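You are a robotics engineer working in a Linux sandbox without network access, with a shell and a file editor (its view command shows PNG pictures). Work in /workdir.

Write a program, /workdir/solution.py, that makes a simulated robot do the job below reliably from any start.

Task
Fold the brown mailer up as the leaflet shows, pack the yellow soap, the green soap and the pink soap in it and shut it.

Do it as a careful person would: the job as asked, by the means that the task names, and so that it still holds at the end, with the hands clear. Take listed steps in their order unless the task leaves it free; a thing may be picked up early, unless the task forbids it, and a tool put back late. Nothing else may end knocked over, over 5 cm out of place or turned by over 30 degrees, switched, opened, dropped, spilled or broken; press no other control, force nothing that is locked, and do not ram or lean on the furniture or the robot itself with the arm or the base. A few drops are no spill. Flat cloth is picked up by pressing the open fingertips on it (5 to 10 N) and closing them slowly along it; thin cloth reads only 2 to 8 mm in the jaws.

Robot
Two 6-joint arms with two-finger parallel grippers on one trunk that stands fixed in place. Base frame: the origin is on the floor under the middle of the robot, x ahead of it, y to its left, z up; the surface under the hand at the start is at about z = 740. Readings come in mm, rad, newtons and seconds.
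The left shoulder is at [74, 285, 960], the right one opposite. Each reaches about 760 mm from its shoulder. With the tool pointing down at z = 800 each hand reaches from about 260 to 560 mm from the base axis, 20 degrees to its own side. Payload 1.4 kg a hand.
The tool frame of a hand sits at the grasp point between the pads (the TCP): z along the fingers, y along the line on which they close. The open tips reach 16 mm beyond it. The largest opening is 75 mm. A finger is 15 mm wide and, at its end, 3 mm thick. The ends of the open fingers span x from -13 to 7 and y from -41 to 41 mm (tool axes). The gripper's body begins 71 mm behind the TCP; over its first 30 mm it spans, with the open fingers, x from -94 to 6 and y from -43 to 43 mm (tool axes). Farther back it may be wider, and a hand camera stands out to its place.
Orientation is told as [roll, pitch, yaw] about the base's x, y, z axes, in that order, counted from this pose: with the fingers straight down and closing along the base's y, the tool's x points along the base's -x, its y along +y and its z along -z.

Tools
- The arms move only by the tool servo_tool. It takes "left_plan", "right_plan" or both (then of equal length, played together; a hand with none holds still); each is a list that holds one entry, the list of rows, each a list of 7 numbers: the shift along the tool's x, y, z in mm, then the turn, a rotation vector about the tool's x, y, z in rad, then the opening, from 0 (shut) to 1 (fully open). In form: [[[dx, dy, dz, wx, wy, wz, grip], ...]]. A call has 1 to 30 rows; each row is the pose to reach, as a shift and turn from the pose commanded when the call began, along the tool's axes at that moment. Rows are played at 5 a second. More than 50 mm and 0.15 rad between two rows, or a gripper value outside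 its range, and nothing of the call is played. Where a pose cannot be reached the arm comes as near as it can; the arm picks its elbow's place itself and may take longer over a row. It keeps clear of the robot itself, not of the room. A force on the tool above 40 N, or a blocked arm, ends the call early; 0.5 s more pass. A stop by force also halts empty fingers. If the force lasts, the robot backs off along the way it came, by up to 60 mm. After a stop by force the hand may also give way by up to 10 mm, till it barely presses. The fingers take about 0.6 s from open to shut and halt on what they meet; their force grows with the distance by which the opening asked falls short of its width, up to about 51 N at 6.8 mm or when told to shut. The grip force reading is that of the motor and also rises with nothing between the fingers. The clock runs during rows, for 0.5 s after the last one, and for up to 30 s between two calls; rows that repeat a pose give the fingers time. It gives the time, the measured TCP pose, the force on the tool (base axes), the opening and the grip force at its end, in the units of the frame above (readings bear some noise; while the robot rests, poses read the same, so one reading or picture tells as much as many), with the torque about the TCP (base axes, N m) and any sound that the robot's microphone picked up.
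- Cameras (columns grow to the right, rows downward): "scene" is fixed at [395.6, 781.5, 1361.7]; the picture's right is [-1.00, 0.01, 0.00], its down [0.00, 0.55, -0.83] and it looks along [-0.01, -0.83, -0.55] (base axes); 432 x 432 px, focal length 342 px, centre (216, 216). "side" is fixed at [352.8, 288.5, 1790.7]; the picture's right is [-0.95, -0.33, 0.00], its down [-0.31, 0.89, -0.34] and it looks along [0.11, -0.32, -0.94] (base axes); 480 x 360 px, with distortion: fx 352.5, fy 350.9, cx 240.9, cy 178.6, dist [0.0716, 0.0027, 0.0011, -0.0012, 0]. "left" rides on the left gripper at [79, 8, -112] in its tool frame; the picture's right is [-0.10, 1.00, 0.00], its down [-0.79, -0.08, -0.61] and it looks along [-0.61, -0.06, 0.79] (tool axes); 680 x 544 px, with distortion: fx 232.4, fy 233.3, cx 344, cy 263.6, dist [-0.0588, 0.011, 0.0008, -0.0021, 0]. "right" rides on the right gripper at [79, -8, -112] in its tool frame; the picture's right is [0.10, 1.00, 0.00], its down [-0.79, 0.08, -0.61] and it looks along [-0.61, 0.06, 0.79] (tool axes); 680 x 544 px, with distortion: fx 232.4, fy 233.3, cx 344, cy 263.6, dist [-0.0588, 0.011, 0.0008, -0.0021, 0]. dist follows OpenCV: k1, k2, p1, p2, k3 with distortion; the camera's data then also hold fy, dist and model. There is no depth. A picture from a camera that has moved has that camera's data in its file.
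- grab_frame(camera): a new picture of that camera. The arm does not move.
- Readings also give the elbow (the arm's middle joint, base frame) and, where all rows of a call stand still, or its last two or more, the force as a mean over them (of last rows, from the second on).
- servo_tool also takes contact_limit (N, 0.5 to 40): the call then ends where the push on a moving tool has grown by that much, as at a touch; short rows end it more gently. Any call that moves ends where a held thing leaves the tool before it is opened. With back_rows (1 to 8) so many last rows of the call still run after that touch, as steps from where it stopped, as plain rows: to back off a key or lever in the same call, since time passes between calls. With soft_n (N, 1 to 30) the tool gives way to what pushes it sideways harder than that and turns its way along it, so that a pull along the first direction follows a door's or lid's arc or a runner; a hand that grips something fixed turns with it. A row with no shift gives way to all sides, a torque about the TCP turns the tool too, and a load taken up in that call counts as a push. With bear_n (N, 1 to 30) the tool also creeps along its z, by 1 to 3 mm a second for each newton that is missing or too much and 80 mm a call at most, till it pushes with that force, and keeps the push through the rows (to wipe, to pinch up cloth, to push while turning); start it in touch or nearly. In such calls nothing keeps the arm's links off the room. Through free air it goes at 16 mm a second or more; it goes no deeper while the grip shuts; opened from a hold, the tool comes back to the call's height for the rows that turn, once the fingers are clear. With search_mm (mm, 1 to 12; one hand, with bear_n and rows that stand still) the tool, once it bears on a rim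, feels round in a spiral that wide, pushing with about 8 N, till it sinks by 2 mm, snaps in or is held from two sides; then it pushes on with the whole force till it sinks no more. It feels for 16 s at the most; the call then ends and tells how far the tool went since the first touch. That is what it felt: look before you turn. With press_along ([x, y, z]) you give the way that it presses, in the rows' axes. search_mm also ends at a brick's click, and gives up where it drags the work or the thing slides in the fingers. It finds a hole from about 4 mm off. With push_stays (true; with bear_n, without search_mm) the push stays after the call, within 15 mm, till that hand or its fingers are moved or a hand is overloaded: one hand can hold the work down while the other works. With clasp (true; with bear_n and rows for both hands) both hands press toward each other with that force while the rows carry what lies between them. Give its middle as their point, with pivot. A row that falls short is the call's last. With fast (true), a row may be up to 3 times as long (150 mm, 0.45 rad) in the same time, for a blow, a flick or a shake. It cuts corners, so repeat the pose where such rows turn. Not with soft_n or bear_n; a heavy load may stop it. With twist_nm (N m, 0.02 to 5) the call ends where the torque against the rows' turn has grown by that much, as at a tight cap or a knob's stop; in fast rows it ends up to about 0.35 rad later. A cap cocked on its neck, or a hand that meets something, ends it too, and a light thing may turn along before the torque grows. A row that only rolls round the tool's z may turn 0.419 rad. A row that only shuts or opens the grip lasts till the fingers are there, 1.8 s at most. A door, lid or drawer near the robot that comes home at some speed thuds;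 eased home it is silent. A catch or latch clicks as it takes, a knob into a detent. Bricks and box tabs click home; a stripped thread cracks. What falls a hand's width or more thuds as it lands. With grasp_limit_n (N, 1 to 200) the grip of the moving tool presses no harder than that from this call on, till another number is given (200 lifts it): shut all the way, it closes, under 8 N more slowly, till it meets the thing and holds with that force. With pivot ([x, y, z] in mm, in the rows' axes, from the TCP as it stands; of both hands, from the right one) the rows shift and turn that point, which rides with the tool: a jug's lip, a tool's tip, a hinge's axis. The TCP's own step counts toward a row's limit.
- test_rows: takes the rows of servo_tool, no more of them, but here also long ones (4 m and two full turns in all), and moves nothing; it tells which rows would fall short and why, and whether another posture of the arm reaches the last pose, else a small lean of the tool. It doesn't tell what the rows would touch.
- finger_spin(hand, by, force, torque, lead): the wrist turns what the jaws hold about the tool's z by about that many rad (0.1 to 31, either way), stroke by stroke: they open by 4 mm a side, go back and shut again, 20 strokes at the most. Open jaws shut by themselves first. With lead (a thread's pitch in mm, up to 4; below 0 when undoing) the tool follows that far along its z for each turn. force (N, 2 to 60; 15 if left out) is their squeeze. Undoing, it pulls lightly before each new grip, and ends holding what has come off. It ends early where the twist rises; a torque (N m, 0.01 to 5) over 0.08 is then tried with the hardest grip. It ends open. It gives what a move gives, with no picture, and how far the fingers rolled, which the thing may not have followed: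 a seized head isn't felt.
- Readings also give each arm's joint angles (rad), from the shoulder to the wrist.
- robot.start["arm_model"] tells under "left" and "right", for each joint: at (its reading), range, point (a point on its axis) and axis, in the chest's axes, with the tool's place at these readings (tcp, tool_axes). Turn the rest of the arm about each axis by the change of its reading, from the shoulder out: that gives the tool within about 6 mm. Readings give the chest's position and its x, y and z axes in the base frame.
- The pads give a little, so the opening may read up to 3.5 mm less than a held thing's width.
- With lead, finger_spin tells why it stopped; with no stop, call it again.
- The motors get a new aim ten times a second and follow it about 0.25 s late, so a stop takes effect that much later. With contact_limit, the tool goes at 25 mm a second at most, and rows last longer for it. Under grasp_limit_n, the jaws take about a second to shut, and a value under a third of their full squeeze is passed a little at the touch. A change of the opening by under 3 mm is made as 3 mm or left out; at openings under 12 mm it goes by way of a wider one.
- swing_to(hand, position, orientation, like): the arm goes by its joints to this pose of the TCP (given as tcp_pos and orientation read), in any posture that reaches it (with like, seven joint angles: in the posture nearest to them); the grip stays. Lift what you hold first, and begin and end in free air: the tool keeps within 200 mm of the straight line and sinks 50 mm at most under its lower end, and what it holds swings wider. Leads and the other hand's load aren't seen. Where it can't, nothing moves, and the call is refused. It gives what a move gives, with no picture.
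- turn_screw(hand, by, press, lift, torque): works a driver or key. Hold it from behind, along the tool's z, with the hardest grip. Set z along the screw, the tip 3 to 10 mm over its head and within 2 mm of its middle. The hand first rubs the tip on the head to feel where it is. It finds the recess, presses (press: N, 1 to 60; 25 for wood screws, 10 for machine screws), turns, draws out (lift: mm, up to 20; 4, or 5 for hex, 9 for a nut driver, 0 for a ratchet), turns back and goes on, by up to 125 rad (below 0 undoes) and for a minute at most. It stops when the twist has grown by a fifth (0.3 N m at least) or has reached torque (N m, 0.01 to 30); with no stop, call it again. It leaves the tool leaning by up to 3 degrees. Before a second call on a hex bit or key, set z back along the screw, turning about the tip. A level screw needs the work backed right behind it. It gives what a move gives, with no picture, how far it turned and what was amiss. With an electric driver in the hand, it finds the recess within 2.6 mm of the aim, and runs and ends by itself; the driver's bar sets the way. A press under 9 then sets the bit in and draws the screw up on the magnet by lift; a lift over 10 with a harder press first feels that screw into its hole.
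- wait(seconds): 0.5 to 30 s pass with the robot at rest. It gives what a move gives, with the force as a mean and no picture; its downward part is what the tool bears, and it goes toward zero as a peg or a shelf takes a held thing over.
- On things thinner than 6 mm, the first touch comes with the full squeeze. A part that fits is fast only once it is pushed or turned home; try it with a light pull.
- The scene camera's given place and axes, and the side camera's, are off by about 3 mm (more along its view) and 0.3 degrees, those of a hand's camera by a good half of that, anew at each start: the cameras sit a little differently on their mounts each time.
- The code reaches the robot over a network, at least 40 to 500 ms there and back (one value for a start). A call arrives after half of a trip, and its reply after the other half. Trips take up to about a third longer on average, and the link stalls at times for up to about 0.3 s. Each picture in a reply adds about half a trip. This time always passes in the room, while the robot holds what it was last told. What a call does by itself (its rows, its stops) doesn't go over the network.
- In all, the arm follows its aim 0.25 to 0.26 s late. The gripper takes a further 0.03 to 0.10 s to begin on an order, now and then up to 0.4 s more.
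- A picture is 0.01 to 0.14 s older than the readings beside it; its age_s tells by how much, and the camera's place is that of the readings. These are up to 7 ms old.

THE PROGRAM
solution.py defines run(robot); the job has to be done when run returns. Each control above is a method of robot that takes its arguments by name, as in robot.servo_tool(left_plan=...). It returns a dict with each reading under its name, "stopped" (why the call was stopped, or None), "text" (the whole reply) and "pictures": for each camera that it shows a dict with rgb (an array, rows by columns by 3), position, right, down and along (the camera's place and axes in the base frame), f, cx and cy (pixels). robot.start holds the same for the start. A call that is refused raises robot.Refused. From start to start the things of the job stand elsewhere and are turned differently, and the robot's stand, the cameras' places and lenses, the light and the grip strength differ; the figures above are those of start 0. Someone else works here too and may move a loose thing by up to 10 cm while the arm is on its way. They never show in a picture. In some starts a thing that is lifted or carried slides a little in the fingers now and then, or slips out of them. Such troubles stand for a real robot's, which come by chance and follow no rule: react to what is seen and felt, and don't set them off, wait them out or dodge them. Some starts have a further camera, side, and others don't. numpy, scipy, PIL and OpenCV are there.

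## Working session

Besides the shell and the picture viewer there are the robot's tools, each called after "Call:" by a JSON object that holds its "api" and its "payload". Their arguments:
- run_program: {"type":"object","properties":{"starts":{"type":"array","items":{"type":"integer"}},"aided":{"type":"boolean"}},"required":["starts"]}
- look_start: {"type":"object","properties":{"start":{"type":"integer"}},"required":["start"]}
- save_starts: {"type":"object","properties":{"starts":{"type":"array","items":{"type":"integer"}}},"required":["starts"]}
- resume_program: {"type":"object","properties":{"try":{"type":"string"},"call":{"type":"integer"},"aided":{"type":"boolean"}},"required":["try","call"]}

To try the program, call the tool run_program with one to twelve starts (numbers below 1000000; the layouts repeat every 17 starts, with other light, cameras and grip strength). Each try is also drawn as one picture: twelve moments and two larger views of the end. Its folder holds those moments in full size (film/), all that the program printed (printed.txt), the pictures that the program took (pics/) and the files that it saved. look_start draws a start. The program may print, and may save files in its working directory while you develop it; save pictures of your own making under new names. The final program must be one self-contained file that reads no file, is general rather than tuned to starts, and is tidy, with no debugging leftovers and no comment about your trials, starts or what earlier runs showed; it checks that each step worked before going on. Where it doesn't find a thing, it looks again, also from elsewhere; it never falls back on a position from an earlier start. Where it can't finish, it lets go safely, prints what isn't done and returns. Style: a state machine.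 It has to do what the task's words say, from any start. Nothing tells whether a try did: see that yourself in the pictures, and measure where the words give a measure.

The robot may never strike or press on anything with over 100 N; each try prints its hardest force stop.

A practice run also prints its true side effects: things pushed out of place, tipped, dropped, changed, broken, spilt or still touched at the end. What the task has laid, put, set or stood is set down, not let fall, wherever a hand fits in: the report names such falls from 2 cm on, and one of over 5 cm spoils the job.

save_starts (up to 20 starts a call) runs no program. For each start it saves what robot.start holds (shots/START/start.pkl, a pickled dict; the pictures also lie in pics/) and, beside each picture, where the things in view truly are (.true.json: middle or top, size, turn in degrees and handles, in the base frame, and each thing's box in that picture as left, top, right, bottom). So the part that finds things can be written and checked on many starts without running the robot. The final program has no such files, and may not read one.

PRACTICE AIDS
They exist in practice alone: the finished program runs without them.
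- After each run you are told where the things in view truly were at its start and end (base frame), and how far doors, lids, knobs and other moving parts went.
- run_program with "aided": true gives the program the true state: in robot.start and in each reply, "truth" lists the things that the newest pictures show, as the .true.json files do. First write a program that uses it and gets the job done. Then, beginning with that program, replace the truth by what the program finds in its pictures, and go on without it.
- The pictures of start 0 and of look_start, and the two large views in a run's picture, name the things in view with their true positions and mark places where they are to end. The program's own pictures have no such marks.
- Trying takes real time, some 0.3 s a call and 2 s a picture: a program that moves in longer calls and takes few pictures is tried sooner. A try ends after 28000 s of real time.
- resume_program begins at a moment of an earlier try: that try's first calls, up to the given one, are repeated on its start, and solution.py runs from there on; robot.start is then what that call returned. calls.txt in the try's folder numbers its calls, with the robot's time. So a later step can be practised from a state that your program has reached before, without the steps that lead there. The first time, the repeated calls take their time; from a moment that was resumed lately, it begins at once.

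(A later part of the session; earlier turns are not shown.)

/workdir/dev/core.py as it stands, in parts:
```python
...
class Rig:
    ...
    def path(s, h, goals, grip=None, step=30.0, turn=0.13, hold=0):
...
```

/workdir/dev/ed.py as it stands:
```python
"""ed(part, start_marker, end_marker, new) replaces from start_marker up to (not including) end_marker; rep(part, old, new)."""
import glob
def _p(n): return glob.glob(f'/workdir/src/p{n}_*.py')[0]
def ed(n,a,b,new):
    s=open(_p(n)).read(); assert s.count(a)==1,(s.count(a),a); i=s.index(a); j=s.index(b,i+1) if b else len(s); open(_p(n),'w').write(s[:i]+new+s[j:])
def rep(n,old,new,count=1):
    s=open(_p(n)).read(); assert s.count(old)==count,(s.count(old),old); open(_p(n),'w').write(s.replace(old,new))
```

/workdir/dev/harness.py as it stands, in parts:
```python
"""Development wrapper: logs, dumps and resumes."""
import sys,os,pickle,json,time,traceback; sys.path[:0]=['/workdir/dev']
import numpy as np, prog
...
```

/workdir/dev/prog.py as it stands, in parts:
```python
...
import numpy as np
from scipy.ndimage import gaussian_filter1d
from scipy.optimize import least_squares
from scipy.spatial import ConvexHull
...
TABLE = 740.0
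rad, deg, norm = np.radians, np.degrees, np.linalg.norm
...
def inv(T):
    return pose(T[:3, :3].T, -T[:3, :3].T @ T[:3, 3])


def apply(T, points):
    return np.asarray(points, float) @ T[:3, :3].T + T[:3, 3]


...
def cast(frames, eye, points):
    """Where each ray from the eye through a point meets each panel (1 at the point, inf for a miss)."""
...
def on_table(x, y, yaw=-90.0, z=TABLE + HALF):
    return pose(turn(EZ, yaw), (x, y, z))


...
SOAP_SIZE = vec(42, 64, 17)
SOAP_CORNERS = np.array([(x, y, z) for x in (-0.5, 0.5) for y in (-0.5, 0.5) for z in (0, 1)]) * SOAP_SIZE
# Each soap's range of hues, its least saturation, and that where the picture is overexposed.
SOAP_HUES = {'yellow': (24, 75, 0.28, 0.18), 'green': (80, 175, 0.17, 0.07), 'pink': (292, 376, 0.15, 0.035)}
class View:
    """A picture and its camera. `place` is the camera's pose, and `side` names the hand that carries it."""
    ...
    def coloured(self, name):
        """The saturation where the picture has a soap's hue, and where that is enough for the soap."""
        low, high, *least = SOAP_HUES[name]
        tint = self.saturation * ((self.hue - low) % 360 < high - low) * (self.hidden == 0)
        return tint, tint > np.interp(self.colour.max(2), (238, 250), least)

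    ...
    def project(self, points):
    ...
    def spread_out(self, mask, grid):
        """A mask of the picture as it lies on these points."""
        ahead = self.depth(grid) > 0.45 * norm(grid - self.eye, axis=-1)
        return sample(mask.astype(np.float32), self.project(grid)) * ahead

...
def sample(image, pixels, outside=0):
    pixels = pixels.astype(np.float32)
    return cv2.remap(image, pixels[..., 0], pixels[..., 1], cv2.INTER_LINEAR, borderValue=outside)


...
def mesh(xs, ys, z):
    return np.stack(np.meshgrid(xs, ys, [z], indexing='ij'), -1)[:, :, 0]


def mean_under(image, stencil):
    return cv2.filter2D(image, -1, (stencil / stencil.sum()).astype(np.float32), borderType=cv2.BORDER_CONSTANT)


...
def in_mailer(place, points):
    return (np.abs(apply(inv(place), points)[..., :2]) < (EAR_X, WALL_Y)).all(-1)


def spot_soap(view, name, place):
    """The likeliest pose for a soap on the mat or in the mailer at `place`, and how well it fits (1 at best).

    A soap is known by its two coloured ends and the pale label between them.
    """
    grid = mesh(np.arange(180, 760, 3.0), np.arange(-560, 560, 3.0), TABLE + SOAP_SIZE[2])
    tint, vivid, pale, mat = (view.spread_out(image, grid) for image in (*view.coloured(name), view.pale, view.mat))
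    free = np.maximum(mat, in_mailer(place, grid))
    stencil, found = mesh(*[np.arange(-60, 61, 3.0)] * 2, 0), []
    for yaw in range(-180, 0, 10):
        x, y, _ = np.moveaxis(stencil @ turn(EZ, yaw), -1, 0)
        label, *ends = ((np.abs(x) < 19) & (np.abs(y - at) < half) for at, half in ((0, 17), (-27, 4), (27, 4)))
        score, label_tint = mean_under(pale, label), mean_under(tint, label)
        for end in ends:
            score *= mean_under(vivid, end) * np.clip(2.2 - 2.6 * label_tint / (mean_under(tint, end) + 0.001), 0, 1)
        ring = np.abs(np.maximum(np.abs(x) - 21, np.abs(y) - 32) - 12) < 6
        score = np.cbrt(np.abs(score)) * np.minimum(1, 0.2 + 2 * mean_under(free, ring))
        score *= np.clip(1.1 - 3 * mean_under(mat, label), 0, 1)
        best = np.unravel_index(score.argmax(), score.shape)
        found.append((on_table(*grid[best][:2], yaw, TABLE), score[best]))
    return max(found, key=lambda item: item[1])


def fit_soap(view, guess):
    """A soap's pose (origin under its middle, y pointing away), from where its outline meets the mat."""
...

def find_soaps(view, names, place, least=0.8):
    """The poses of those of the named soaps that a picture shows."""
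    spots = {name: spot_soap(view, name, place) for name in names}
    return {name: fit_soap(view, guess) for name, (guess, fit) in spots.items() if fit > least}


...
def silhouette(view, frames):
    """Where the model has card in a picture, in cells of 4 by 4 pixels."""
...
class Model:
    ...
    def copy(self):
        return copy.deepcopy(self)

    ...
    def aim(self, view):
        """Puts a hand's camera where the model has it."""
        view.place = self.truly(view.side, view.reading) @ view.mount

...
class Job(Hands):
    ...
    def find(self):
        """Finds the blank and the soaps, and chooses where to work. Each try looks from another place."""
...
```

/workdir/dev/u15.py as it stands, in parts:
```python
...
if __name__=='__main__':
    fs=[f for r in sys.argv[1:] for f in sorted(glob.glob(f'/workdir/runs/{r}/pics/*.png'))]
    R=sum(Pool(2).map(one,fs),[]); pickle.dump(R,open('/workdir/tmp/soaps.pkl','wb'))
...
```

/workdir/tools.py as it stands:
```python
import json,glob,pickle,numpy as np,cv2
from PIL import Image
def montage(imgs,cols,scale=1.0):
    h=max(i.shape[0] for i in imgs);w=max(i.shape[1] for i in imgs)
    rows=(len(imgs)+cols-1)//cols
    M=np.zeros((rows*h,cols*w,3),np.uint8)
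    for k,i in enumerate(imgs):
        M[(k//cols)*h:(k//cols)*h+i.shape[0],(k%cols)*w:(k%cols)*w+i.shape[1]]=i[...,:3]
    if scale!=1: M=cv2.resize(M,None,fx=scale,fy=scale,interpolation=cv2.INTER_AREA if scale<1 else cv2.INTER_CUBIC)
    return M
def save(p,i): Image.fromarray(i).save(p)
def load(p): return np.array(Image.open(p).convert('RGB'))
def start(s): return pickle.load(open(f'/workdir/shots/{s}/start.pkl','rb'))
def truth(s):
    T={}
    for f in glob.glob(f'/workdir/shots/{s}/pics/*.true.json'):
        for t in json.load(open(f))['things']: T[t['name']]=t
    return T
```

View /workdir/tmp/m.png

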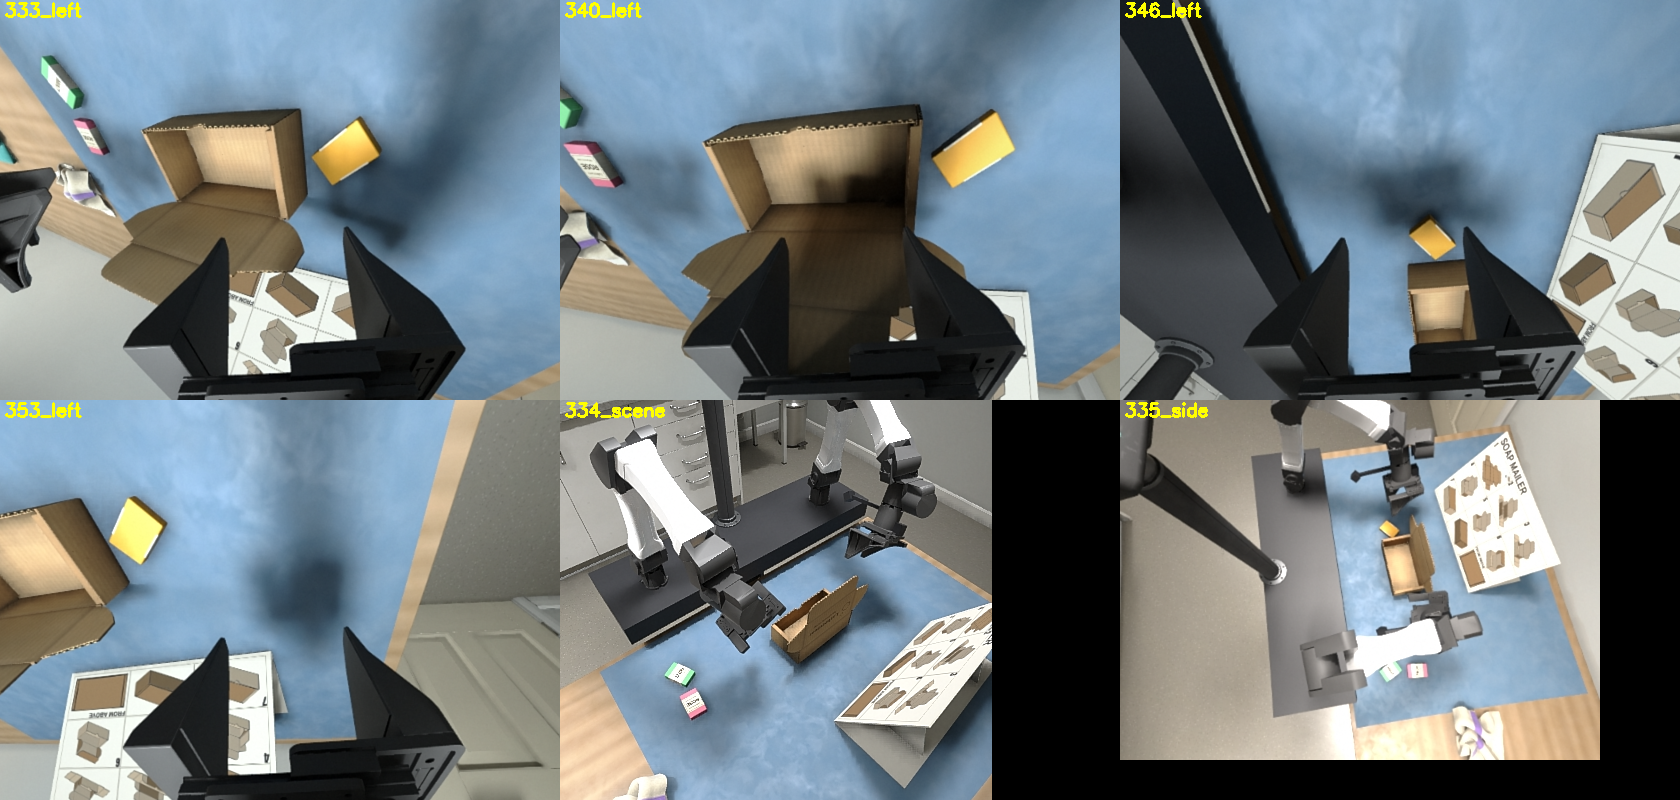

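```bash
cd /workdir && cat src/p2_mailer.py; sed -n '/def hold_side_wall/,/def raise_flat_strip/p' src/p6_job.py; grep -n "def rise" -A8 src/p6_job.py src/p4_motion.py; grep -n "def cover_floor" -B1 -A6 src/p3_sight.py; grep -n "def hand_parts" -A16 src/p1_geometry.py; grep -h SOAPS runs/125_*/log.txt | uniq | cut -c1-150 | awk '!s[$0]++' | head -40
```

```text
# ------------------------------------------------------------------------------- the mailer's model
# The mailer's frame has its origin in the middle of the floor panel, x to the right and y toward the lid.

HALF = 1.5  # half the card's thickness
WALL_Y = 51.5  # where the front and back walls are hinged
EAR_X = 95.0
LID_LENGTH = 99.3
WALL_HEIGHT = 63.3


def blank_panels():
    """Each panel of the flat blank: its parent, a point on its crease, the crease's axis and its outline.

    The floor's angle tells how far the half-folded blank has toppled backward.
    """
    def whole(half):
        return half + [(-x, y) for x, y in reversed(half)]

    tuck = [(83, 214.1), (83, 251), (81.3, 259.4), (76.6, 266.6), (69.4, 271.3), (61, 273)]
    front = [(95, -51.5), (95, -115.5), (12, -115.5), (10, -109), (5, -104.8)]
    ear = [(95, 55.5), (139, 55.5), (143.2, 60), (143.2, 97), (117.5, 111.5), (95, 112.8)]
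    wing = [(86.5, 117.7), (95, 118.7), (103, 121.3), (112, 126.5), (122, 135), (132, 147), (141, 160),
            (141, 189.5), (86.5, 209)]
    panels = {'floor': (None, (0, 51.5), (-1, 0), whole([(98.3, -51.5), (98.3, 51.5)])),
              'front': ('floor', (0, -51.5), (-1, 0), whole(front)),
              'back': ('floor', (0, 51.5), (1, 0), whole([(95, 51.5), (95, 114.8)])),
              'lid': ('back', (0, 114.8), (1, 0), whole([(86.5, 114.8), (86.5, 214.1)])),
              'tuck': ('lid', (0, 214.1), (1, 0), whole(tuck))}
    for side in (LEFT, RIGHT):
        strips = {'outer': [(98.3, 53.4), (161.3, 53.4)], 'top': [(161.3, 49.4), (168.1, 49.2)],
                  'inner': [(168.1, 49.2), (230.5, 46.6)]}
        flaps = [('front_ear', 'front', [(x, -y) for x, y in ear]), ('back_ear', 'back', ear), ('wing', 'lid', wing)]
        flaps += [(name, parent, strips[name] + [(x, -y) for x, y in reversed(strips[name])])
                  for name, parent in (('outer', 'floor'), ('top', ('outer', side)), ('inner', ('top', side)))]
        for name, parent, outline in flaps:
            panels[name, side] = (parent, (side * outline[0][0], 0), (0, -side), [(side * x, y) for x, y in outline])
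    return panels


PANELS = blank_panels()
INDEX = {name: i for i, name in enumerate(PANELS)}
PARENT = [INDEX.get(panel[0], -1) for panel in PANELS.values()]
PIVOT = np.array([(*panel[1], 0) for panel in PANELS.values()], float)
AXIS = np.array([(*panel[2], 0) for panel in PANELS.values()], float)
OUTLINE = [np.array([(x, y, 0) for x, y in panel[3]], float) for panel in PANELS.values()]
COUNT = len(PANELS)


def carried_by():
    """A table that tells whether crease j moves panel i."""
    table = np.eye(COUNT, dtype=bool)
    for i in range(1, COUNT):
        table[i] |= table[PARENT[i]]
    return table


def panel_atlas():
    """The panel's number at each half millimetre of the flat blank, and 255 beside it."""
    atlas = np.full((840, 1000), 255, np.uint8)
    for i, outline in enumerate(OUTLINE):
        cv2.fillPoly(atlas, [np.round((outline[:, :2] + (250, 130)) * 32).astype(np.int32)], i, shift=4)
    return atlas


MOVES, ATLAS = carried_by(), panel_atlas()


def panel_at(points):
    column = np.clip(np.round((points[..., 0] + 250) * 2), 0, 999).astype(int)
    row = np.clip(np.round((points[..., 1] + 130) * 2), 0, 839).astype(int)
    return ATLAS[row, column]


def rim_samples(step=4.0):
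    """Points along the panels' rims: place, outward normal, panel, and the panel beyond (the same at a cut edge)."""
    rows = []
    for i, outline in enumerate(OUTLINE):
        for a, b in zip(outline, np.roll(outline, -1, 0)):
            n = max(1, round(norm(b - a) / step))
            out = np.cross(unit(b - a), EZ)
            if panel_at((a + b) / 2 - out) != i:
                out = -out
            for t in (np.arange(n) + 0.5) / n:
                point = a + t * (b - a)
                j = int(panel_at(point + 1.2 * out))
                if j != PARENT[i]:
                    rows.append((*point, *out, i, j if j != 255 and PARENT[j] == i else i))
    for side in BOTH:  # the slots in the floor that take the tabs
        for y in (-7, -2.4, 2.4, 7):
            rows += [(side * 89.2, y, 0, side, 0, 0, 0, 0), (side * 94.2, y, 0, -side, 0, 0, 0, 0)]
    rows = np.array(rows)
    return rows[:, :3], rows[:, 3:6], rows[:, 6].astype(int), rows[:, 7].astype(int)


RIM_POINT, RIM_OUT, RIM_PANEL, RIM_NEXT = rim_samples()


def panel_frames(place, angles):
    """For each panel, the pose that takes it from the flat blank to where it is."""
    frames = [place @ about(PIVOT[0], AXIS[0], angles[0])]
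    for i in range(1, COUNT):
        frames.append(frames[PARENT[i]] @ about(PIVOT[i], AXIS[i], angles[i]))
    return np.array(frames)


def cast(frames, eye, points):
    """Where each ray from the eye through a point meets each panel (1 at the point, inf for a miss)."""
    R = frames[:, :3, :3]
    origin = np.einsum('kji,kj->ki', R, eye - frames[:, :3, 3])
    ray = (points - eye) @ R
    t = -origin[:, None, 2] / np.where(np.abs(ray[..., 2]) < 1e-9, 1e-9, ray[..., 2])
    hit = panel_at(origin[:, None] + t[..., None] * ray) == np.arange(COUNT)[:, None]
    return np.where(hit & (t > 0), t, np.inf)


def on_table(x, y, yaw=-90.0, z=TABLE + HALF):
    return pose(turn(EZ, yaw), (x, y, z))


    def hold_side_wall(self, side):
        self.move(side, roller((78, 110), grip=34, y=-35), roller((78, 76), grip=34, y=-22))
        self.look(side)
        self.move(side, roller((78, 30), grip=34), step=20)
        self.pinch(side)
        self.carry_home(side)

    def curled(self, side):
        return self.model.angle(('top', side)) + self.model.angle(('inner', side)) > 70

    def roll_side_wall(self, side):
        """One hand holds the mailer; the other stands the outer wall up, and rolls the inner one over the ears."""
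        first = not self.model.locked
        (self.hold_back_wall if first else self.hold_side_wall)(-side)
        (self.raise_curled_strip if self.curled(side) else self.raise_flat_strip)(side)
        self.look(side, slid=4, tipped=1)
        self.check(('outer', side), 70)
        if first:
            upright = about(BACK_CREASE, EX, np.clip(91 - self.model.angle('back'), 0, 14)) @ self.held(-side)
            self.move(-side, Way(upright, force=-8 * EZ), step=8)
            self.model.expect('back', 90, 3)
        self.move(side, roller((56, 53), 16, grip=52), roller((58, 40), 8, grip=46), roller((62, 26), 3, grip=40),
                  roller((70, 19), grip=32), roller((80, 17), grip=22), roller((87, 18), grip=14),
                  step=14, contact_limit=20, may_stop=True)
        self.expect_strip(side, 90, 72, 100, 8)
        if apply(self.real(side), TIP)[2] < 35:
            self.click_home(side)
        self.jaws(BOTH, 34, grasp_limit_n=200)
        self.move(BOTH, lambda hand: [backed(self.real(hand), 75)], step=25)
        if ('outer', side) not in self.model.locked:
            raise Trouble('the tabs did not click')

    def raise_flat_strip(self, side):
src/p6_job.py:326:    def rise(self, sides, z=90):
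src/p6_job.py-327-        """Lifts the hands straight up till the fingertips are at least this high."""
src/p6_job.py-328-        def ways(side):
src/p6_job.py-329-            T = self.real(side)
src/p6_job.py-330-            return [shifted(T, z=8), shifted(T, z=max(8, z - apply(T, TIP)[2]))]
src/p6_job.py-331-
src/p6_job.py-332-        self.move(sides, ways)
src/p6_job.py-333-
src/p6_job.py-334-    def raise_back_wall(self):
410-
411:    def cover_floor(self):
412-        """Soaps hide the foot of the walls from within."""
413-        self.shown &= ((RIM_PANEL != 0) | (RIM_NEXT != 0)) & (np.abs(RIM_POINT[:, 0]) < 212)
414-
415-    def hand_moved(self, side, amount):
416-        """The passing error fades, and a new one takes its place; `amount` is about 1 for a long move."""
417-        index, kept = self.PASSING[side], np.exp(-amount)
221:def hand_parts(width):
222-    """Convex pieces of a gripper as corner points in its tool frame; the last one is the camera's boom."""
223-    def box(xs, ys, zs):
224-        return np.array([(x, y, z) for x in xs for y in ys for z in zs], float)
225-
226-    parts = []
227-    for s in (-1, 1):
228-        w = s * width / 2
229-        neck = box((-25.5, 6.8), (w, w + 7.2 * s), [-12])
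230-        parts += [np.vstack([box((-3.5, 6.5), (w, w + 2.2 * s), [16.5]), box((-13, 6.6), (w, w + 4 * s), [6]), neck]),
231-                  np.vstack([neck, box((-55, 7), (w, w + 22 * s), [-47]), box((-62, 7), (w, w + 24 * s), [-60])]),
232-                  np.vstack([box((-55, -50), (w, w + 20 * s), [-46]), box((-94, -50), (w, w + 22 * s), (-58, -72))]),
233-                  box((-94, 7), (w - 30 * s, w + 25 * s), (-59, -73))]
234-    barrel = np.array([(31 * cos(a) - 44, 31 * sin(a), z) for a in range(0, 360, 30) for z in (-92, -215)])
235-    return parts + [box((-94, 7), (-44, 44), (-72, -92)), barrel, box((-20, 90), (-14, 14), (-124, -100))]
236-
237-
  SOAPS {} y[-305  -40    6] yaw-91 tilt0 g[416 -20   8] yaw-65 tilt0 p[362 130   8] yaw-60 tilt0
  SOAPS {'y': -26} y[-61 -15  10] yaw88 tilt180 g[416 -21   7] yaw-65 tilt0 p[361 130   7] yaw-60 tilt0
  SOAPS {'y': -26, 'g': 40} y[-62 -15  10] yaw88 tilt180 g[ 84 -22  74] yaw-89 tilt7 p[360 132   7] yaw-60 tilt0
  SOAPS {'y': -26, 'g': 40} y[-62 -15  10] yaw88 tilt180 g[ 79 -19  74] yaw-86 tilt6 p[32 -7 34] yaw-100 tilt90
  SOAPS {'y': -26, 'g': 40} y[-63 -15  10] yaw88 tilt180 g[ 78 -20  74] yaw-86 tilt6 p[31 -7 34] yaw-100 tilt90
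  SOAPS {} y[-41 -15  10] yaw95 tilt180 g[335 -58   7] yaw-125 tilt0 p[324 120   7] yaw-106 tilt0
  SOAPS {} y[-41 -16  10] yaw95 tilt180 g[336 -58   7] yaw-125 tilt0 p[325 119   6] yaw-106 tilt0
  SOAPS {'y': -10} y[-41 -16  10] yaw95 tilt180 g[336 -58   7] yaw-125 tilt0 p[325 119   6] yaw-106 tilt0
  SOAPS {'y': -10} y[-41 -15  10] yaw95 tilt180 g[184 -21   7] yaw-89 tilt0 p[324 120   7] yaw-106 tilt0
  SOAPS {'y': -10, 'g': 53} y[-41 -16  10] yaw95 tilt180 g[54  0 10] yaw-88 tilt0 p[325 118   7] yaw-106 tilt0
  SOAPS {'y': -10, 'g': 53} y[-42 -16  10] yaw95 tilt180 g[53  0 10] yaw-88 tilt0 p[284  66   7] yaw-100 tilt0
  SOAPS {'y': -10, 'g': 53, 'p': -53} y[-39 -15  10] yaw95 tilt180 g[54  0 10] yaw-88 tilt0 p[-50   4  27] yaw-90 tilt0
  SOAPS {} y[-139  -22    7] yaw87 tilt180 g[277 -16   6] yaw-99 tilt0 p[287  97   6] yaw-76 tilt0
  SOAPS {} y[-139  -23    7] yaw87 tilt180 g[277 -16   6] yaw-99 tilt0 p[287  97   6] yaw-76 tilt0
  SOAPS {} y[-140  -23    7] yaw87 tilt180 g[276 -16   6] yaw-99 tilt0 p[286  96   6] yaw-76 tilt0
  SOAPS {} y[-140  -23    7] yaw87 tilt180 g[276 -16   6] yaw-99 tilt0 p[286  97   6] yaw-76 tilt0
  SOAPS {} y[-318  -52    7] yaw-57 tilt0 g[402 -29   7] yaw-90 tilt0 p[311  34   7] yaw-82 tilt0
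  SOAPS {'y': -94} y[-62 -17  25] yaw81 tilt106 g[403 -29   7] yaw-90 tilt0 p[312  33   7] yaw-82 tilt0
  SOAPS {'y': -94} y[-69 -17  23] yaw81 tilt90 g[130 -11   7] yaw-104 tilt0 p[313  34   7] yaw-82 tilt0
  SOAPS {'y': -94} y[-69 -16  22] yaw-98 tilt90 g[130 -12   7] yaw-104 tilt0 p[313  32   7] yaw-82 tilt0
  SOAPS {'y': -94} y[-69 -17  23] yaw-97 tilt90 g[132 -14   7] yaw-104 tilt0 p[315  30   7] yaw-82 tilt0
  SOAPS {} y[-313  -21    7] yaw-90 tilt0 g[ 346 -120    6] yaw-63 tilt0 p[363 -32   7] yaw-96 tilt0
  SOAPS {} y[-151  -11    7] yaw40 tilt180 g[ 346 -121    7] yaw-63 tilt0 p[363 -33   7] yaw-96 tilt0
  SOAPS {} y[-152  -11    7] yaw40 tilt180 g[ 346 -122    7] yaw-63 tilt0 p[363 -33   7] yaw-96 tilt0
  SOAPS {} y[-152  -12    7] yaw40 tilt180 g[ 345 -122    7] yaw-63 tilt0 p[362 -34   7] yaw-96 tilt0
  SOAPS {} y[-153  -12    7] yaw40 tilt180 g[ 345 -122    7] yaw-63 tilt0 p[362 -33   7] yaw-96 tilt0
  SOAPS {} y[-288 -100    7] yaw-57 tilt0 g[403  62   7] yaw-89 tilt0 p[311  -3   7] yaw-85 tilt0
  SOAPS {} y[-299  -34    7] yaw-89 tilt0 g[403  62   6] yaw-89 tilt0 p[311  -3   6] yaw-85 tilt0
  SOAPS {} y[-151  -24    7] yaw-84 tilt0 g[404  63   6] yaw-89 tilt0 p[312  -2   6] yaw-85 tilt0
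  SOAPS {'y': -53} y[-53   1  10] yaw-87 tilt0 g[395  47   6] yaw-89 tilt0 p[301 -15   6] yaw-85 tilt0
  SOAPS {'y': -53} y[-53   2  10] yaw-87 tilt0 g[141 -26  20] yaw-91 tilt90 p[301 -15   6] yaw-85 tilt0
  SOAPS {'y': -53} y[-53   2  10] yaw-87 tilt0 g[141 -26  19] yaw-91 tilt90 p[301 -14   6] yaw-85 tilt0
  SOAPS {'y': -53} y[-52   2  10] yaw-87 tilt0 g[141 -26  20] yaw-91 tilt90 p[301 -14   7] yaw-85 tilt0
  SOAPS {'y': -53} y[-53   2  10] yaw-87 tilt0 g[141 -26  19] yaw-91 tilt90 p[301 -15   6] yaw-85 tilt0
  SOAPS {'y': -53} y[-53   2  10] yaw-87 tilt0 g[140 -26  19] yaw-91 tilt90 p[301 -14   6] yaw-85 tilt0
```

```bash
cd /workdir && python3 - <<'E'
import sys; sys.path.insert(0,'/workdir')
from tools import *
L=[('124_start1049',418),('125_start1053',-1),('125_start1055',-1),('125_start1056',-1),('125_start1058',-1),('125_start1058',-2)]
ims=[]
for r,a in L:
    fs=sorted(glob.glob(f'/workdir/runs/{r}/pics/*.png')); f=glob.glob(f'/workdir/runs/{r}/pics/{a:03d}_*.png')[0] if a>0 else fs[a]; i=load(f); i=i[40:330,130:550].copy(); cv2.putText(i,r[-4:]+' '+f.split('/')[-1][:-4],(4,16),0,.6,(255,255,0),2); ims.append(i)
save('/workdir/tmp/m.png',montage(ims,3))
E
```

```text
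(no output)
```

View /workdir/tmp/m.png

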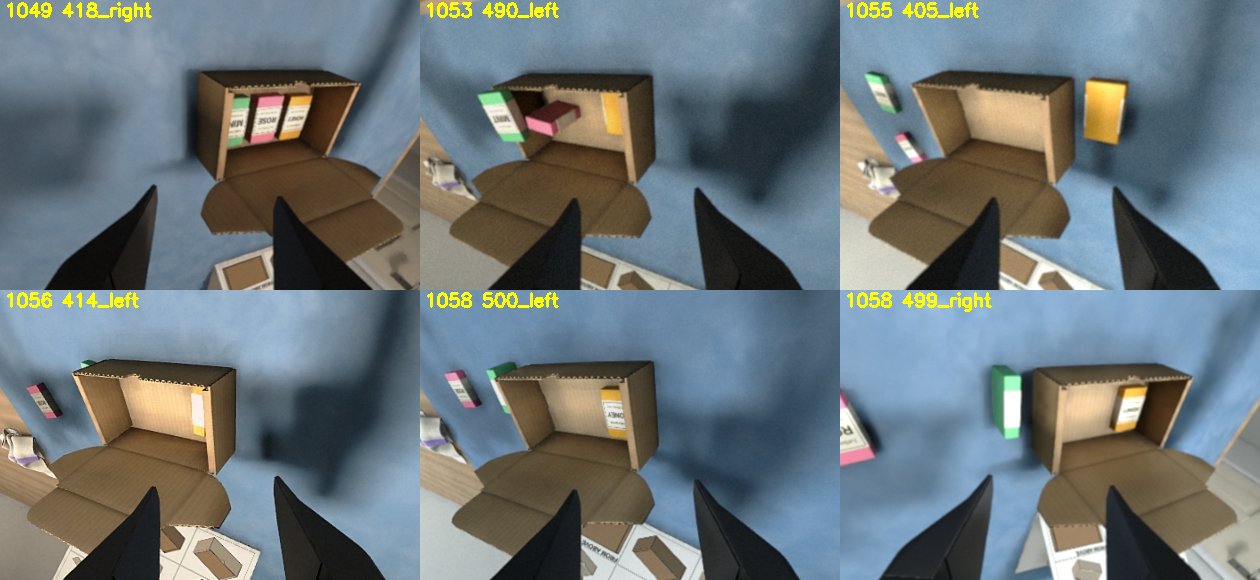

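```bash
cd /workdir && cat > dev/x1.py <<'E'
import sys,glob,pickle,re; sys.path[:0]=['/workdir/dev']
from prog import *
import prog, __main__
np.set_printoptions(precision=2,suppress=True,linewidth=200)
def feats(c):
    r,g,b=c.T; return np.c_[(g-b)/(r+12), 1-b/(r+1), g/(r+1)]
dirs=[d for d in sorted(glob.glob('runs/1[12]*_start*')) if len(glob.glob(d+'/d0*.pkl'))>60]
seen=set()
for d in dirs[::-1]:
    st=d.split('start')[1]
    if st in seen: continue
    L=open(d+'/log.txt').read(); i=L.find("== PACK ['yellow']")
    if i<0: continue
    m=re.findall(r'survey  v(\d+) .*? v(\d+)',L[:i])
    if not m: continue
    Y=[];C=[]
    for n in m[-1]:
        D=pickle.load(open(f'{d}/d{int(n):03d}.pkl','rb')); v=View(D['pic'],D['side']); v.reading,v.mount=D['reading'],D['mount']; M=D['after']; M.aim(v)
        v.hidden=np.unpackbits(D['hidden']).reshape(v.hidden.shape)
        sil=cv2.erode(cv2.resize(silhouette(v,M.frames).astype(np.uint8),None,fx=4,fy=4,interpolation=0),np.ones((5,5)))>0
        C.append(v.colour[sil&(v.hidden==0)])
        s=find_soaps(v,['yellow'],M.place,.85).get('yellow')
        if s is not None:
            pts=np.array([(x,y,17) for x in range(-16,17,4) for y in(-28,-26,26,28)],float); Y.append(sample(v.colour,v.project(apply(s,pts))[None])[0])
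    if not Y: continue
    seen.add(st); Y=np.vstack(Y); C=np.vstack(C); fy,fc=feats(Y),feats(C)
    print(st,'Y',np.median(Y,0).round(),np.percentile(fy,30,axis=0),'| card med',np.median(fc,0),'p99',np.percentile(fc,99,axis=0))
    if len(seen)>27: break
E
OMP_NUM_THREADS=1 python3 dev/x1.py
```

```text
1058 Y [223. 172.  71.] [0.42 0.67 0.76] | card med [0.2  0.36 0.86] p99 [0.28 0.72 0.96]
1057 Y [253. 206.  90.] [0.42 0.59 0.79] | card med [0.22 0.4  0.83] p99 [0.29 0.76 0.93]
1056 Y [236. 229. 131.] [0.37 0.44 0.94] | card med [0.23 0.41 0.83] p99 [0.31 0.71 0.98]
1055 Y [253. 243. 133.] [0.38 0.44 0.96] | card med [0.24 0.44 0.82] p99 [0.28 0.68 1.08]
1054 Y [218. 157.  66.] [0.39 0.67 0.71] | card med [0.23 0.5  0.76] p99 [0.29 0.78 0.99]
1053 Y [170. 135.  52.] [0.42 0.69 0.75] | card med [0.23 0.44 0.82] p99 [0.3  0.76 0.97]
1035 Y [253. 238. 125.] [0.34 0.42 0.94] | card med [0.23 0.54 0.73] p99 [0.28 0.72 0.93]
1034 Y [244. 207. 107.] [0.41 0.53 0.82] | card med [0.25 0.49 0.78] p99 [0.29 0.77 0.96]
1033 Y [230. 192. 105.] [0.29 0.54 0.84] | card med [0.24 0.48 0.79] p99 [0.29 0.76 0.91]
1031 Y [231. 222. 136.] [0.31 0.35 0.95] | card med [0.27 0.57 0.74] p99 [0.32 0.75 1.  ]
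1030 Y [246. 238. 142.] [0.33 0.35 0.97] | card med [0.27 0.52 0.78] p99 [0.31 0.77 0.96]
1028 Y [197. 149.  72.] [0.38 0.63 0.74] | card med [0.21 0.4  0.83] p99 [0.29 0.75 0.95]
1027 Y [221. 190.  89.] [0.42 0.59 0.85] | card med [0.23 0.47 0.8 ] p99 [0.29 0.68 1.05]
1026 Y [254. 252. 135.] [0.41 0.43 0.99] | card med [0.22 0.41 0.83] p99 [0.29 0.71 0.94]
1025 Y [219. 183.  83.] [0.39 0.55 0.83] | card med [0.25 0.52 0.76] p99 [0.3  0.82 0.88]
1024 Y [193. 149.  59.] [0.42 0.66 0.77] | card med [0.23 0.41 0.84] p99 [0.3  0.78 0.95]
1023 Y [238. 187.  92.] [0.38 0.55 0.75] | card med [0.22 0.43 0.8 ] p99 [0.3  0.78 0.9 ]
1022 Y [237. 192. 102.] [0.39 0.56 0.84] | card med [0.22 0.41 0.82] p99 [0.28 0.67 0.94]
1021 Y [242. 235. 146.] [0.36 0.4  0.98] | card med [0.22 0.45 0.79] p99 [0.28 0.69 0.95]
1020 Y [230. 165.  58.] [0.42 0.72 0.7 ] | card med [0.25 0.51 0.76] p99 [0.29 0.78 0.9 ]
1019 Y [215. 162.  60.] [0.43 0.7  0.73] | card med [0.23 0.47 0.79] p99 [0.29 0.76 1.01]
1018 Y [236. 230. 143.] [0.34 0.37 0.97] | card med [0.27 0.52 0.78] p99 [0.32 0.71 0.94]
1017 Y [242. 236. 143.] [0.33 0.37 0.97] | card med [0.21 0.41 0.82] p99 [0.29 0.72 0.95]
1016 Y [234. 218. 112.] [0.4  0.48 0.91] | card med [0.23 0.42 0.83] p99 [0.29 0.7  0.94]
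1015 Y [219. 185.  93.] [0.36 0.54 0.83] | card med [0.21 0.42 0.82] p99 [0.27 0.64 1.04]
1014 Y [243. 210. 110.] [0.29 0.43 0.85] | card med [0.22 0.52 0.74] p99 [0.27 0.69 0.93]
1013 Y [253. 230. 125.] [0.43 0.48 0.91] | card med [0.23 0.43 0.82] p99 [0.29 0.75 1.03]
1012 Y [251. 253. 181.] [0.25 0.25 1.  ] | card med [0.22 0.39 0.85] p99 [0.28 0.66 0.99]
```

```bash
cd /workdir && sed -n 1,30p src/p1_geometry.py && cp -r src src_123 && cat > /tmp/e1.py <<'E'
import sys; sys.path.insert(0,'/workdir/dev')
from ed import *
rep(3,'''def find_soaps(view, names, place, least=0.8):
    """The poses of those of the named soaps that a picture shows."""
    spots = {name: spot_soap(view, name, place) for name in names}
    return {name: fit_soap(view, guess) for name, (guess, fit) in spots.items() if fit > least}
''','''def find_soaps(view, names, least=0.8):
    """The poses of those of the named soaps that a picture shows face up on the mat."""
    spots = {name: spot_soap(view, name) for name in names}
    return {name: fit_soap(view, guess) for name, (guess, fit) in spots.items() if fit > least}


def soap_marks(view, name):
    """How much each pixel speaks for a soap (1 at most) or against it (-1 at most)."""
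    vivid = view.coloured(name)[1]
    if name == 'yellow':  # card has nearly the same hue
        red, green, blue = np.moveaxis(view.colour, 2, 0)
        vivid &= (green - blue) / (red + 12) > np.interp(red, (150, 250), (0.33, 0.27))
    return np.select([view.hidden > 0, vivid, view.mat, view.saturation < 0.2], [0, 1, -1, 0.4], -0.3)


def spot_fallen(views, name, frames, rests):
    """The pose and size of a soap that lies in one of these ways, by its silhouettes; None if it isn't seen."""
    marks = [soap_marks(view, name) for view in views]
    grid = mesh(np.arange(230, 600, 4.0), np.arange(-480, 480, 4.0), TABLE + 20)
    crowd = gaussian_filter(sum(view.spread_out(mark == 1, grid) for view, mark in zip(views, marks)), 5)
    x, y, z = grid.reshape(-1, 3)[crowd.argmax()]
    window = mesh(x + np.arange(-90, 91, 3.0), y + np.arange(-90, 91, 3.0), z)
    points = window.reshape(-1, 3)
    evidence = np.array([view.spread_out(mark, window).ravel() for view, mark in zip(views, marks)])
    card = np.array([cast(frames, view.eye, points).min(0) for view in views])
    eyes = np.array([view.eye for view in views])[:, None]

    def misfit(guess, size, height):
        middle = on_table(*guess, TABLE + height + size[2] / 2)
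        origins, rays = apply(inv(middle), eyes), (points - eyes) @ middle[:3, :3] + 1e-9
        mean, half = np.moveaxis(-origins / rays, 2, 0), np.moveaxis(size / 2 / np.abs(rays), 2, 0)
        return -evidence[np.maximum.reduce(mean - half) < np.minimum(np.minimum.reduce(mean + half), card)].sum()

    bounds = (x - 50, x + 50), (y - 50, y + 50), (-190, 10)
    fits = [(differential_evolution(misfit, bounds, rest, maxiter=30, seed=0, polish=False), *rest) for rest in rests]
    best, size, height = min(fits, key=lambda fit: fit[0].fun)
    spot_fallen.all = [round(-f[0].fun) for f in fits], int((evidence > 0.7).sum())
    return (on_table(*best.x, TABLE + height), size) if -best.fun > 30 else None
''')
rep(3,'''def spot_soap(view, name, place):
    """The likeliest pose for a soap on the mat or in the mailer at `place`, and how well it fits (1 at best).
''','''def spot_soap(view, name):
    """The likeliest pose for a soap that lies face up on the mat, and how well it fits (1 at best).
''')
rep(3,'''    free = np.maximum(mat, in_mailer(place, grid))
''','')
rep(3,'mean_under(free, ring)','mean_under(mat, ring)')
rep(3,'''# Each soap's range of hues''','''# How a soap may come to rest: its size along x, y and z, and the height of what it lies on.
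SOAP_RESTS = [(SOAP_SIZE, 0), (SOAP_SIZE[[2, 1, 0]], 0), (SOAP_SIZE[[2, 0, 1]], 0), (SOAP_SIZE, 20), (SOAP_SIZE, 65)]
# Each soap's range of hues''')
rep(1,'import gaussian_filter1d','import gaussian_filter, gaussian_filter1d')
rep(1,'import least_squares','import differential_evolution, least_squares')
E
python3 /tmp/e1.py; cat src/p[0-9]*.py > dev/prog.py
cat > dev/x2.py <<'E'
import sys,glob,pickle,re,time; sys.path[:0]=['/workdir/dev']
from prog import *
np.set_printoptions(precision=0,suppress=True,linewidth=200)
def view(d,n):
    D=pickle.load(open(f'{d}/d{int(n):03d}.pkl','rb')); v=View(D['pic'],D['side']); v.reading,v.mount=D['reading'],D['mount']; M=D['after']; M.aim(v)
    v.hidden=np.unpackbits(D['hidden']).reshape(v.hidden.shape); return v,M
def job(a):
    d,ns,name,tp,yaw,tilt=a
    (v1,M),(v2,_)=[view(d,n) for n in ns]; t=time.time()
    r=spot_fallen([v1,v2],name,M.frames,SOAP_RESTS); out=f'{d[-4:]} v{ns[0]} {name[0]} true{tp} yaw{yaw} tilt{tilt} -> '
    if r: out+=f"{apply(inv(M.place),apply(r[0],(0,0,r[1][2]/2)))} yaw{np.degrees(np.arctan2(r[0][1,0],r[0][0,0])):.0f} h{r[1][2]:.0f}"
    return out+f' {spot_fallen.all} {time.time()-t:.1f}s'
J=[]
for d in sorted(glob.glob(f'runs/{sys.argv[1]}_start*')):
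    L=open(d+'/log.txt').read().split('\n'); ns=None; last={}
    for l in L:
        m=re.search(r'survey  v(\d+) .*? v(\d+)',l)
        if m: ns=m.groups()
        if 'SOAPS' in l and ns:
            for c,p,yaw,tilt in re.findall(r'([ygp])\[(.*?)\] yaw(\S+) tilt(\S+)',l):
                p=np.array(p.split(),float)
                if (c not in last and abs(p[0])<250) or (c in last and norm(p-last[c])>8): J.append((d,ns,dict(y='yellow',g='green',p='pink')[c],p,yaw,tilt))
                last[c]=p
from multiprocessing import Pool
for o in Pool(6).map(job,J): print(o)
E
nproc; OMP_NUM_THREADS=1 python3 dev/x2.py 125
```

```text
"""Folds a roll-end mailer from its flat blank, packs three soaps in it and shuts it.

The program is a state machine (class Job). It keeps a model of the mailer (its place on the mat and
the angle of each crease) and fits that model to the hand cameras' pictures. The next state is chosen
from what the model shows, so a step that did not take is done again.

Lengths are in mm, forces in newtons, and angles in degrees unless a name or a docstring says rad.
"""
import copy
import re
from collections import Counter, namedtuple
from contextlib import suppress
from enum import Enum
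from operator import attrgetter

import cv2
import numpy as np
from scipy.ndimage import gaussian_filter1d
from scipy.optimize import least_squares
from scipy.spatial import ConvexHull
from scipy.spatial.transform import Rotation

# ---------------------------------------------------------------------------------------- geometry

EX, EY, EZ = np.eye(3)
TOOL_DOWN = np.diag([-1.0, 1.0, -1.0])
TABLE = 740.0
rad, deg, norm = np.radians, np.degrees, np.linalg.norm


2
1053 v66 y true[-61. -15.  10.] yaw88 tilt180 -> [-64. -17.  20.] yaw-93 h42 ([332, 342, 290, 329, 186], 462) 10.4s
1053 v68 g true[ 84. -22.  74.] yaw-89 tilt7 -> [ 87. -22.  72.] yaw-90 h17 ([103, 77, 92, 96, 458], 343) 14.2s
1053 v70 p true[32. -7. 34.] yaw-100 tilt90 -> [47. -6. 31.] yaw180 h64 ([235, 335, 464, 376, 346], 452) 12.5s
1054 v58 y true[-41. -15.  10.] yaw95 tilt180 -> [-42. -14.   7.] yaw-86 h17 ([439, 390, 249, 383, 108], 468) 9.5s
1054 v68 g true[184. -21.   7.] yaw-89 tilt0 -> [185. -22.   7.] yaw-90 h17 ([322, 68, 16, -23, -98], 277) 16.2s
1054 v71 g true[54.  0. 10.] yaw-88 tilt0 -> [58.  2.  7.] yaw-89 h17 ([321, 266, 102, 248, 74], 239) 12.2s
1054 v73 p true[284.  66.   7.] yaw-100 tilt0 -> [286.  67.   7.] yaw-99 h17 ([534, 142, 75, 82, -64], 426) 13.0s
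1054 v76 p true[-50.   4.  27.] yaw-90 tilt0 -> [-51.   6.  27.] yaw-90 h17 ([261, 377, 278, 513, 206], 419) 13.1s
1055 v64 y true[-139.  -22.    7.] yaw87 tilt180 -> [-142.  -23.    8.] yaw-94 h17 ([320, 181, 50, 112, 4], 321) 14.4s
1056 v67 y true[-62. -17.  25.] yaw81 tilt106 -> [-67. -13.  27.] yaw-99 h17 ([94, 208, 148, 239, 33], 256) 11.8s
1056 v69 g true[130. -11.   7.] yaw-104 tilt0 -> [128. -12.   7.] yaw-104 h17 ([234, 142, 6, 145, -21], 166) 16.0s
1057 v65 y true[-151.  -11.    7.] yaw40 tilt180 -> [-154.   -9.    7.] yaw-142 h17 ([299, 69, 74, 24, -25], 297) 16.6s
1058 v66 y true[-299.  -34.    7.] yaw-89 tilt0 -> [-303.  -28.    7.] yaw-89 h17 ([400, 80, -23, 1, 0], 225) 14.1s
1058 v68 y true[-151.  -24.    7.] yaw-84 tilt0 -> [-154.  -19.    7.] yaw-83 h17 ([235, -12, -33, -75, -77], 162) 14.5s
1058 v71 y true[-53.   1.  10.] yaw-87 tilt0 -> [-58.   8.   7.] yaw-88 h17 ([304, 279, 122, 267, 83], 230) 11.6s
1058 v71 g true[395.  47.   6.] yaw-89 tilt0 -> [400.  45.   6.] yaw-90 h17 ([469, 132, 131, 111, 183], 343) 12.3s
1058 v71 p true[301. -15.   6.] yaw-85 tilt0 -> [303. -17.   6.] yaw-86 h17 ([517, 180, 26, 141, 0], 356) 10.2s
1058 v73 g true[141. -26.  20.] yaw-91 tilt90 -> [140. -24.  20.] yaw-91 h42 ([142, 337, 12, 212, -147], 279) 8.5s
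```

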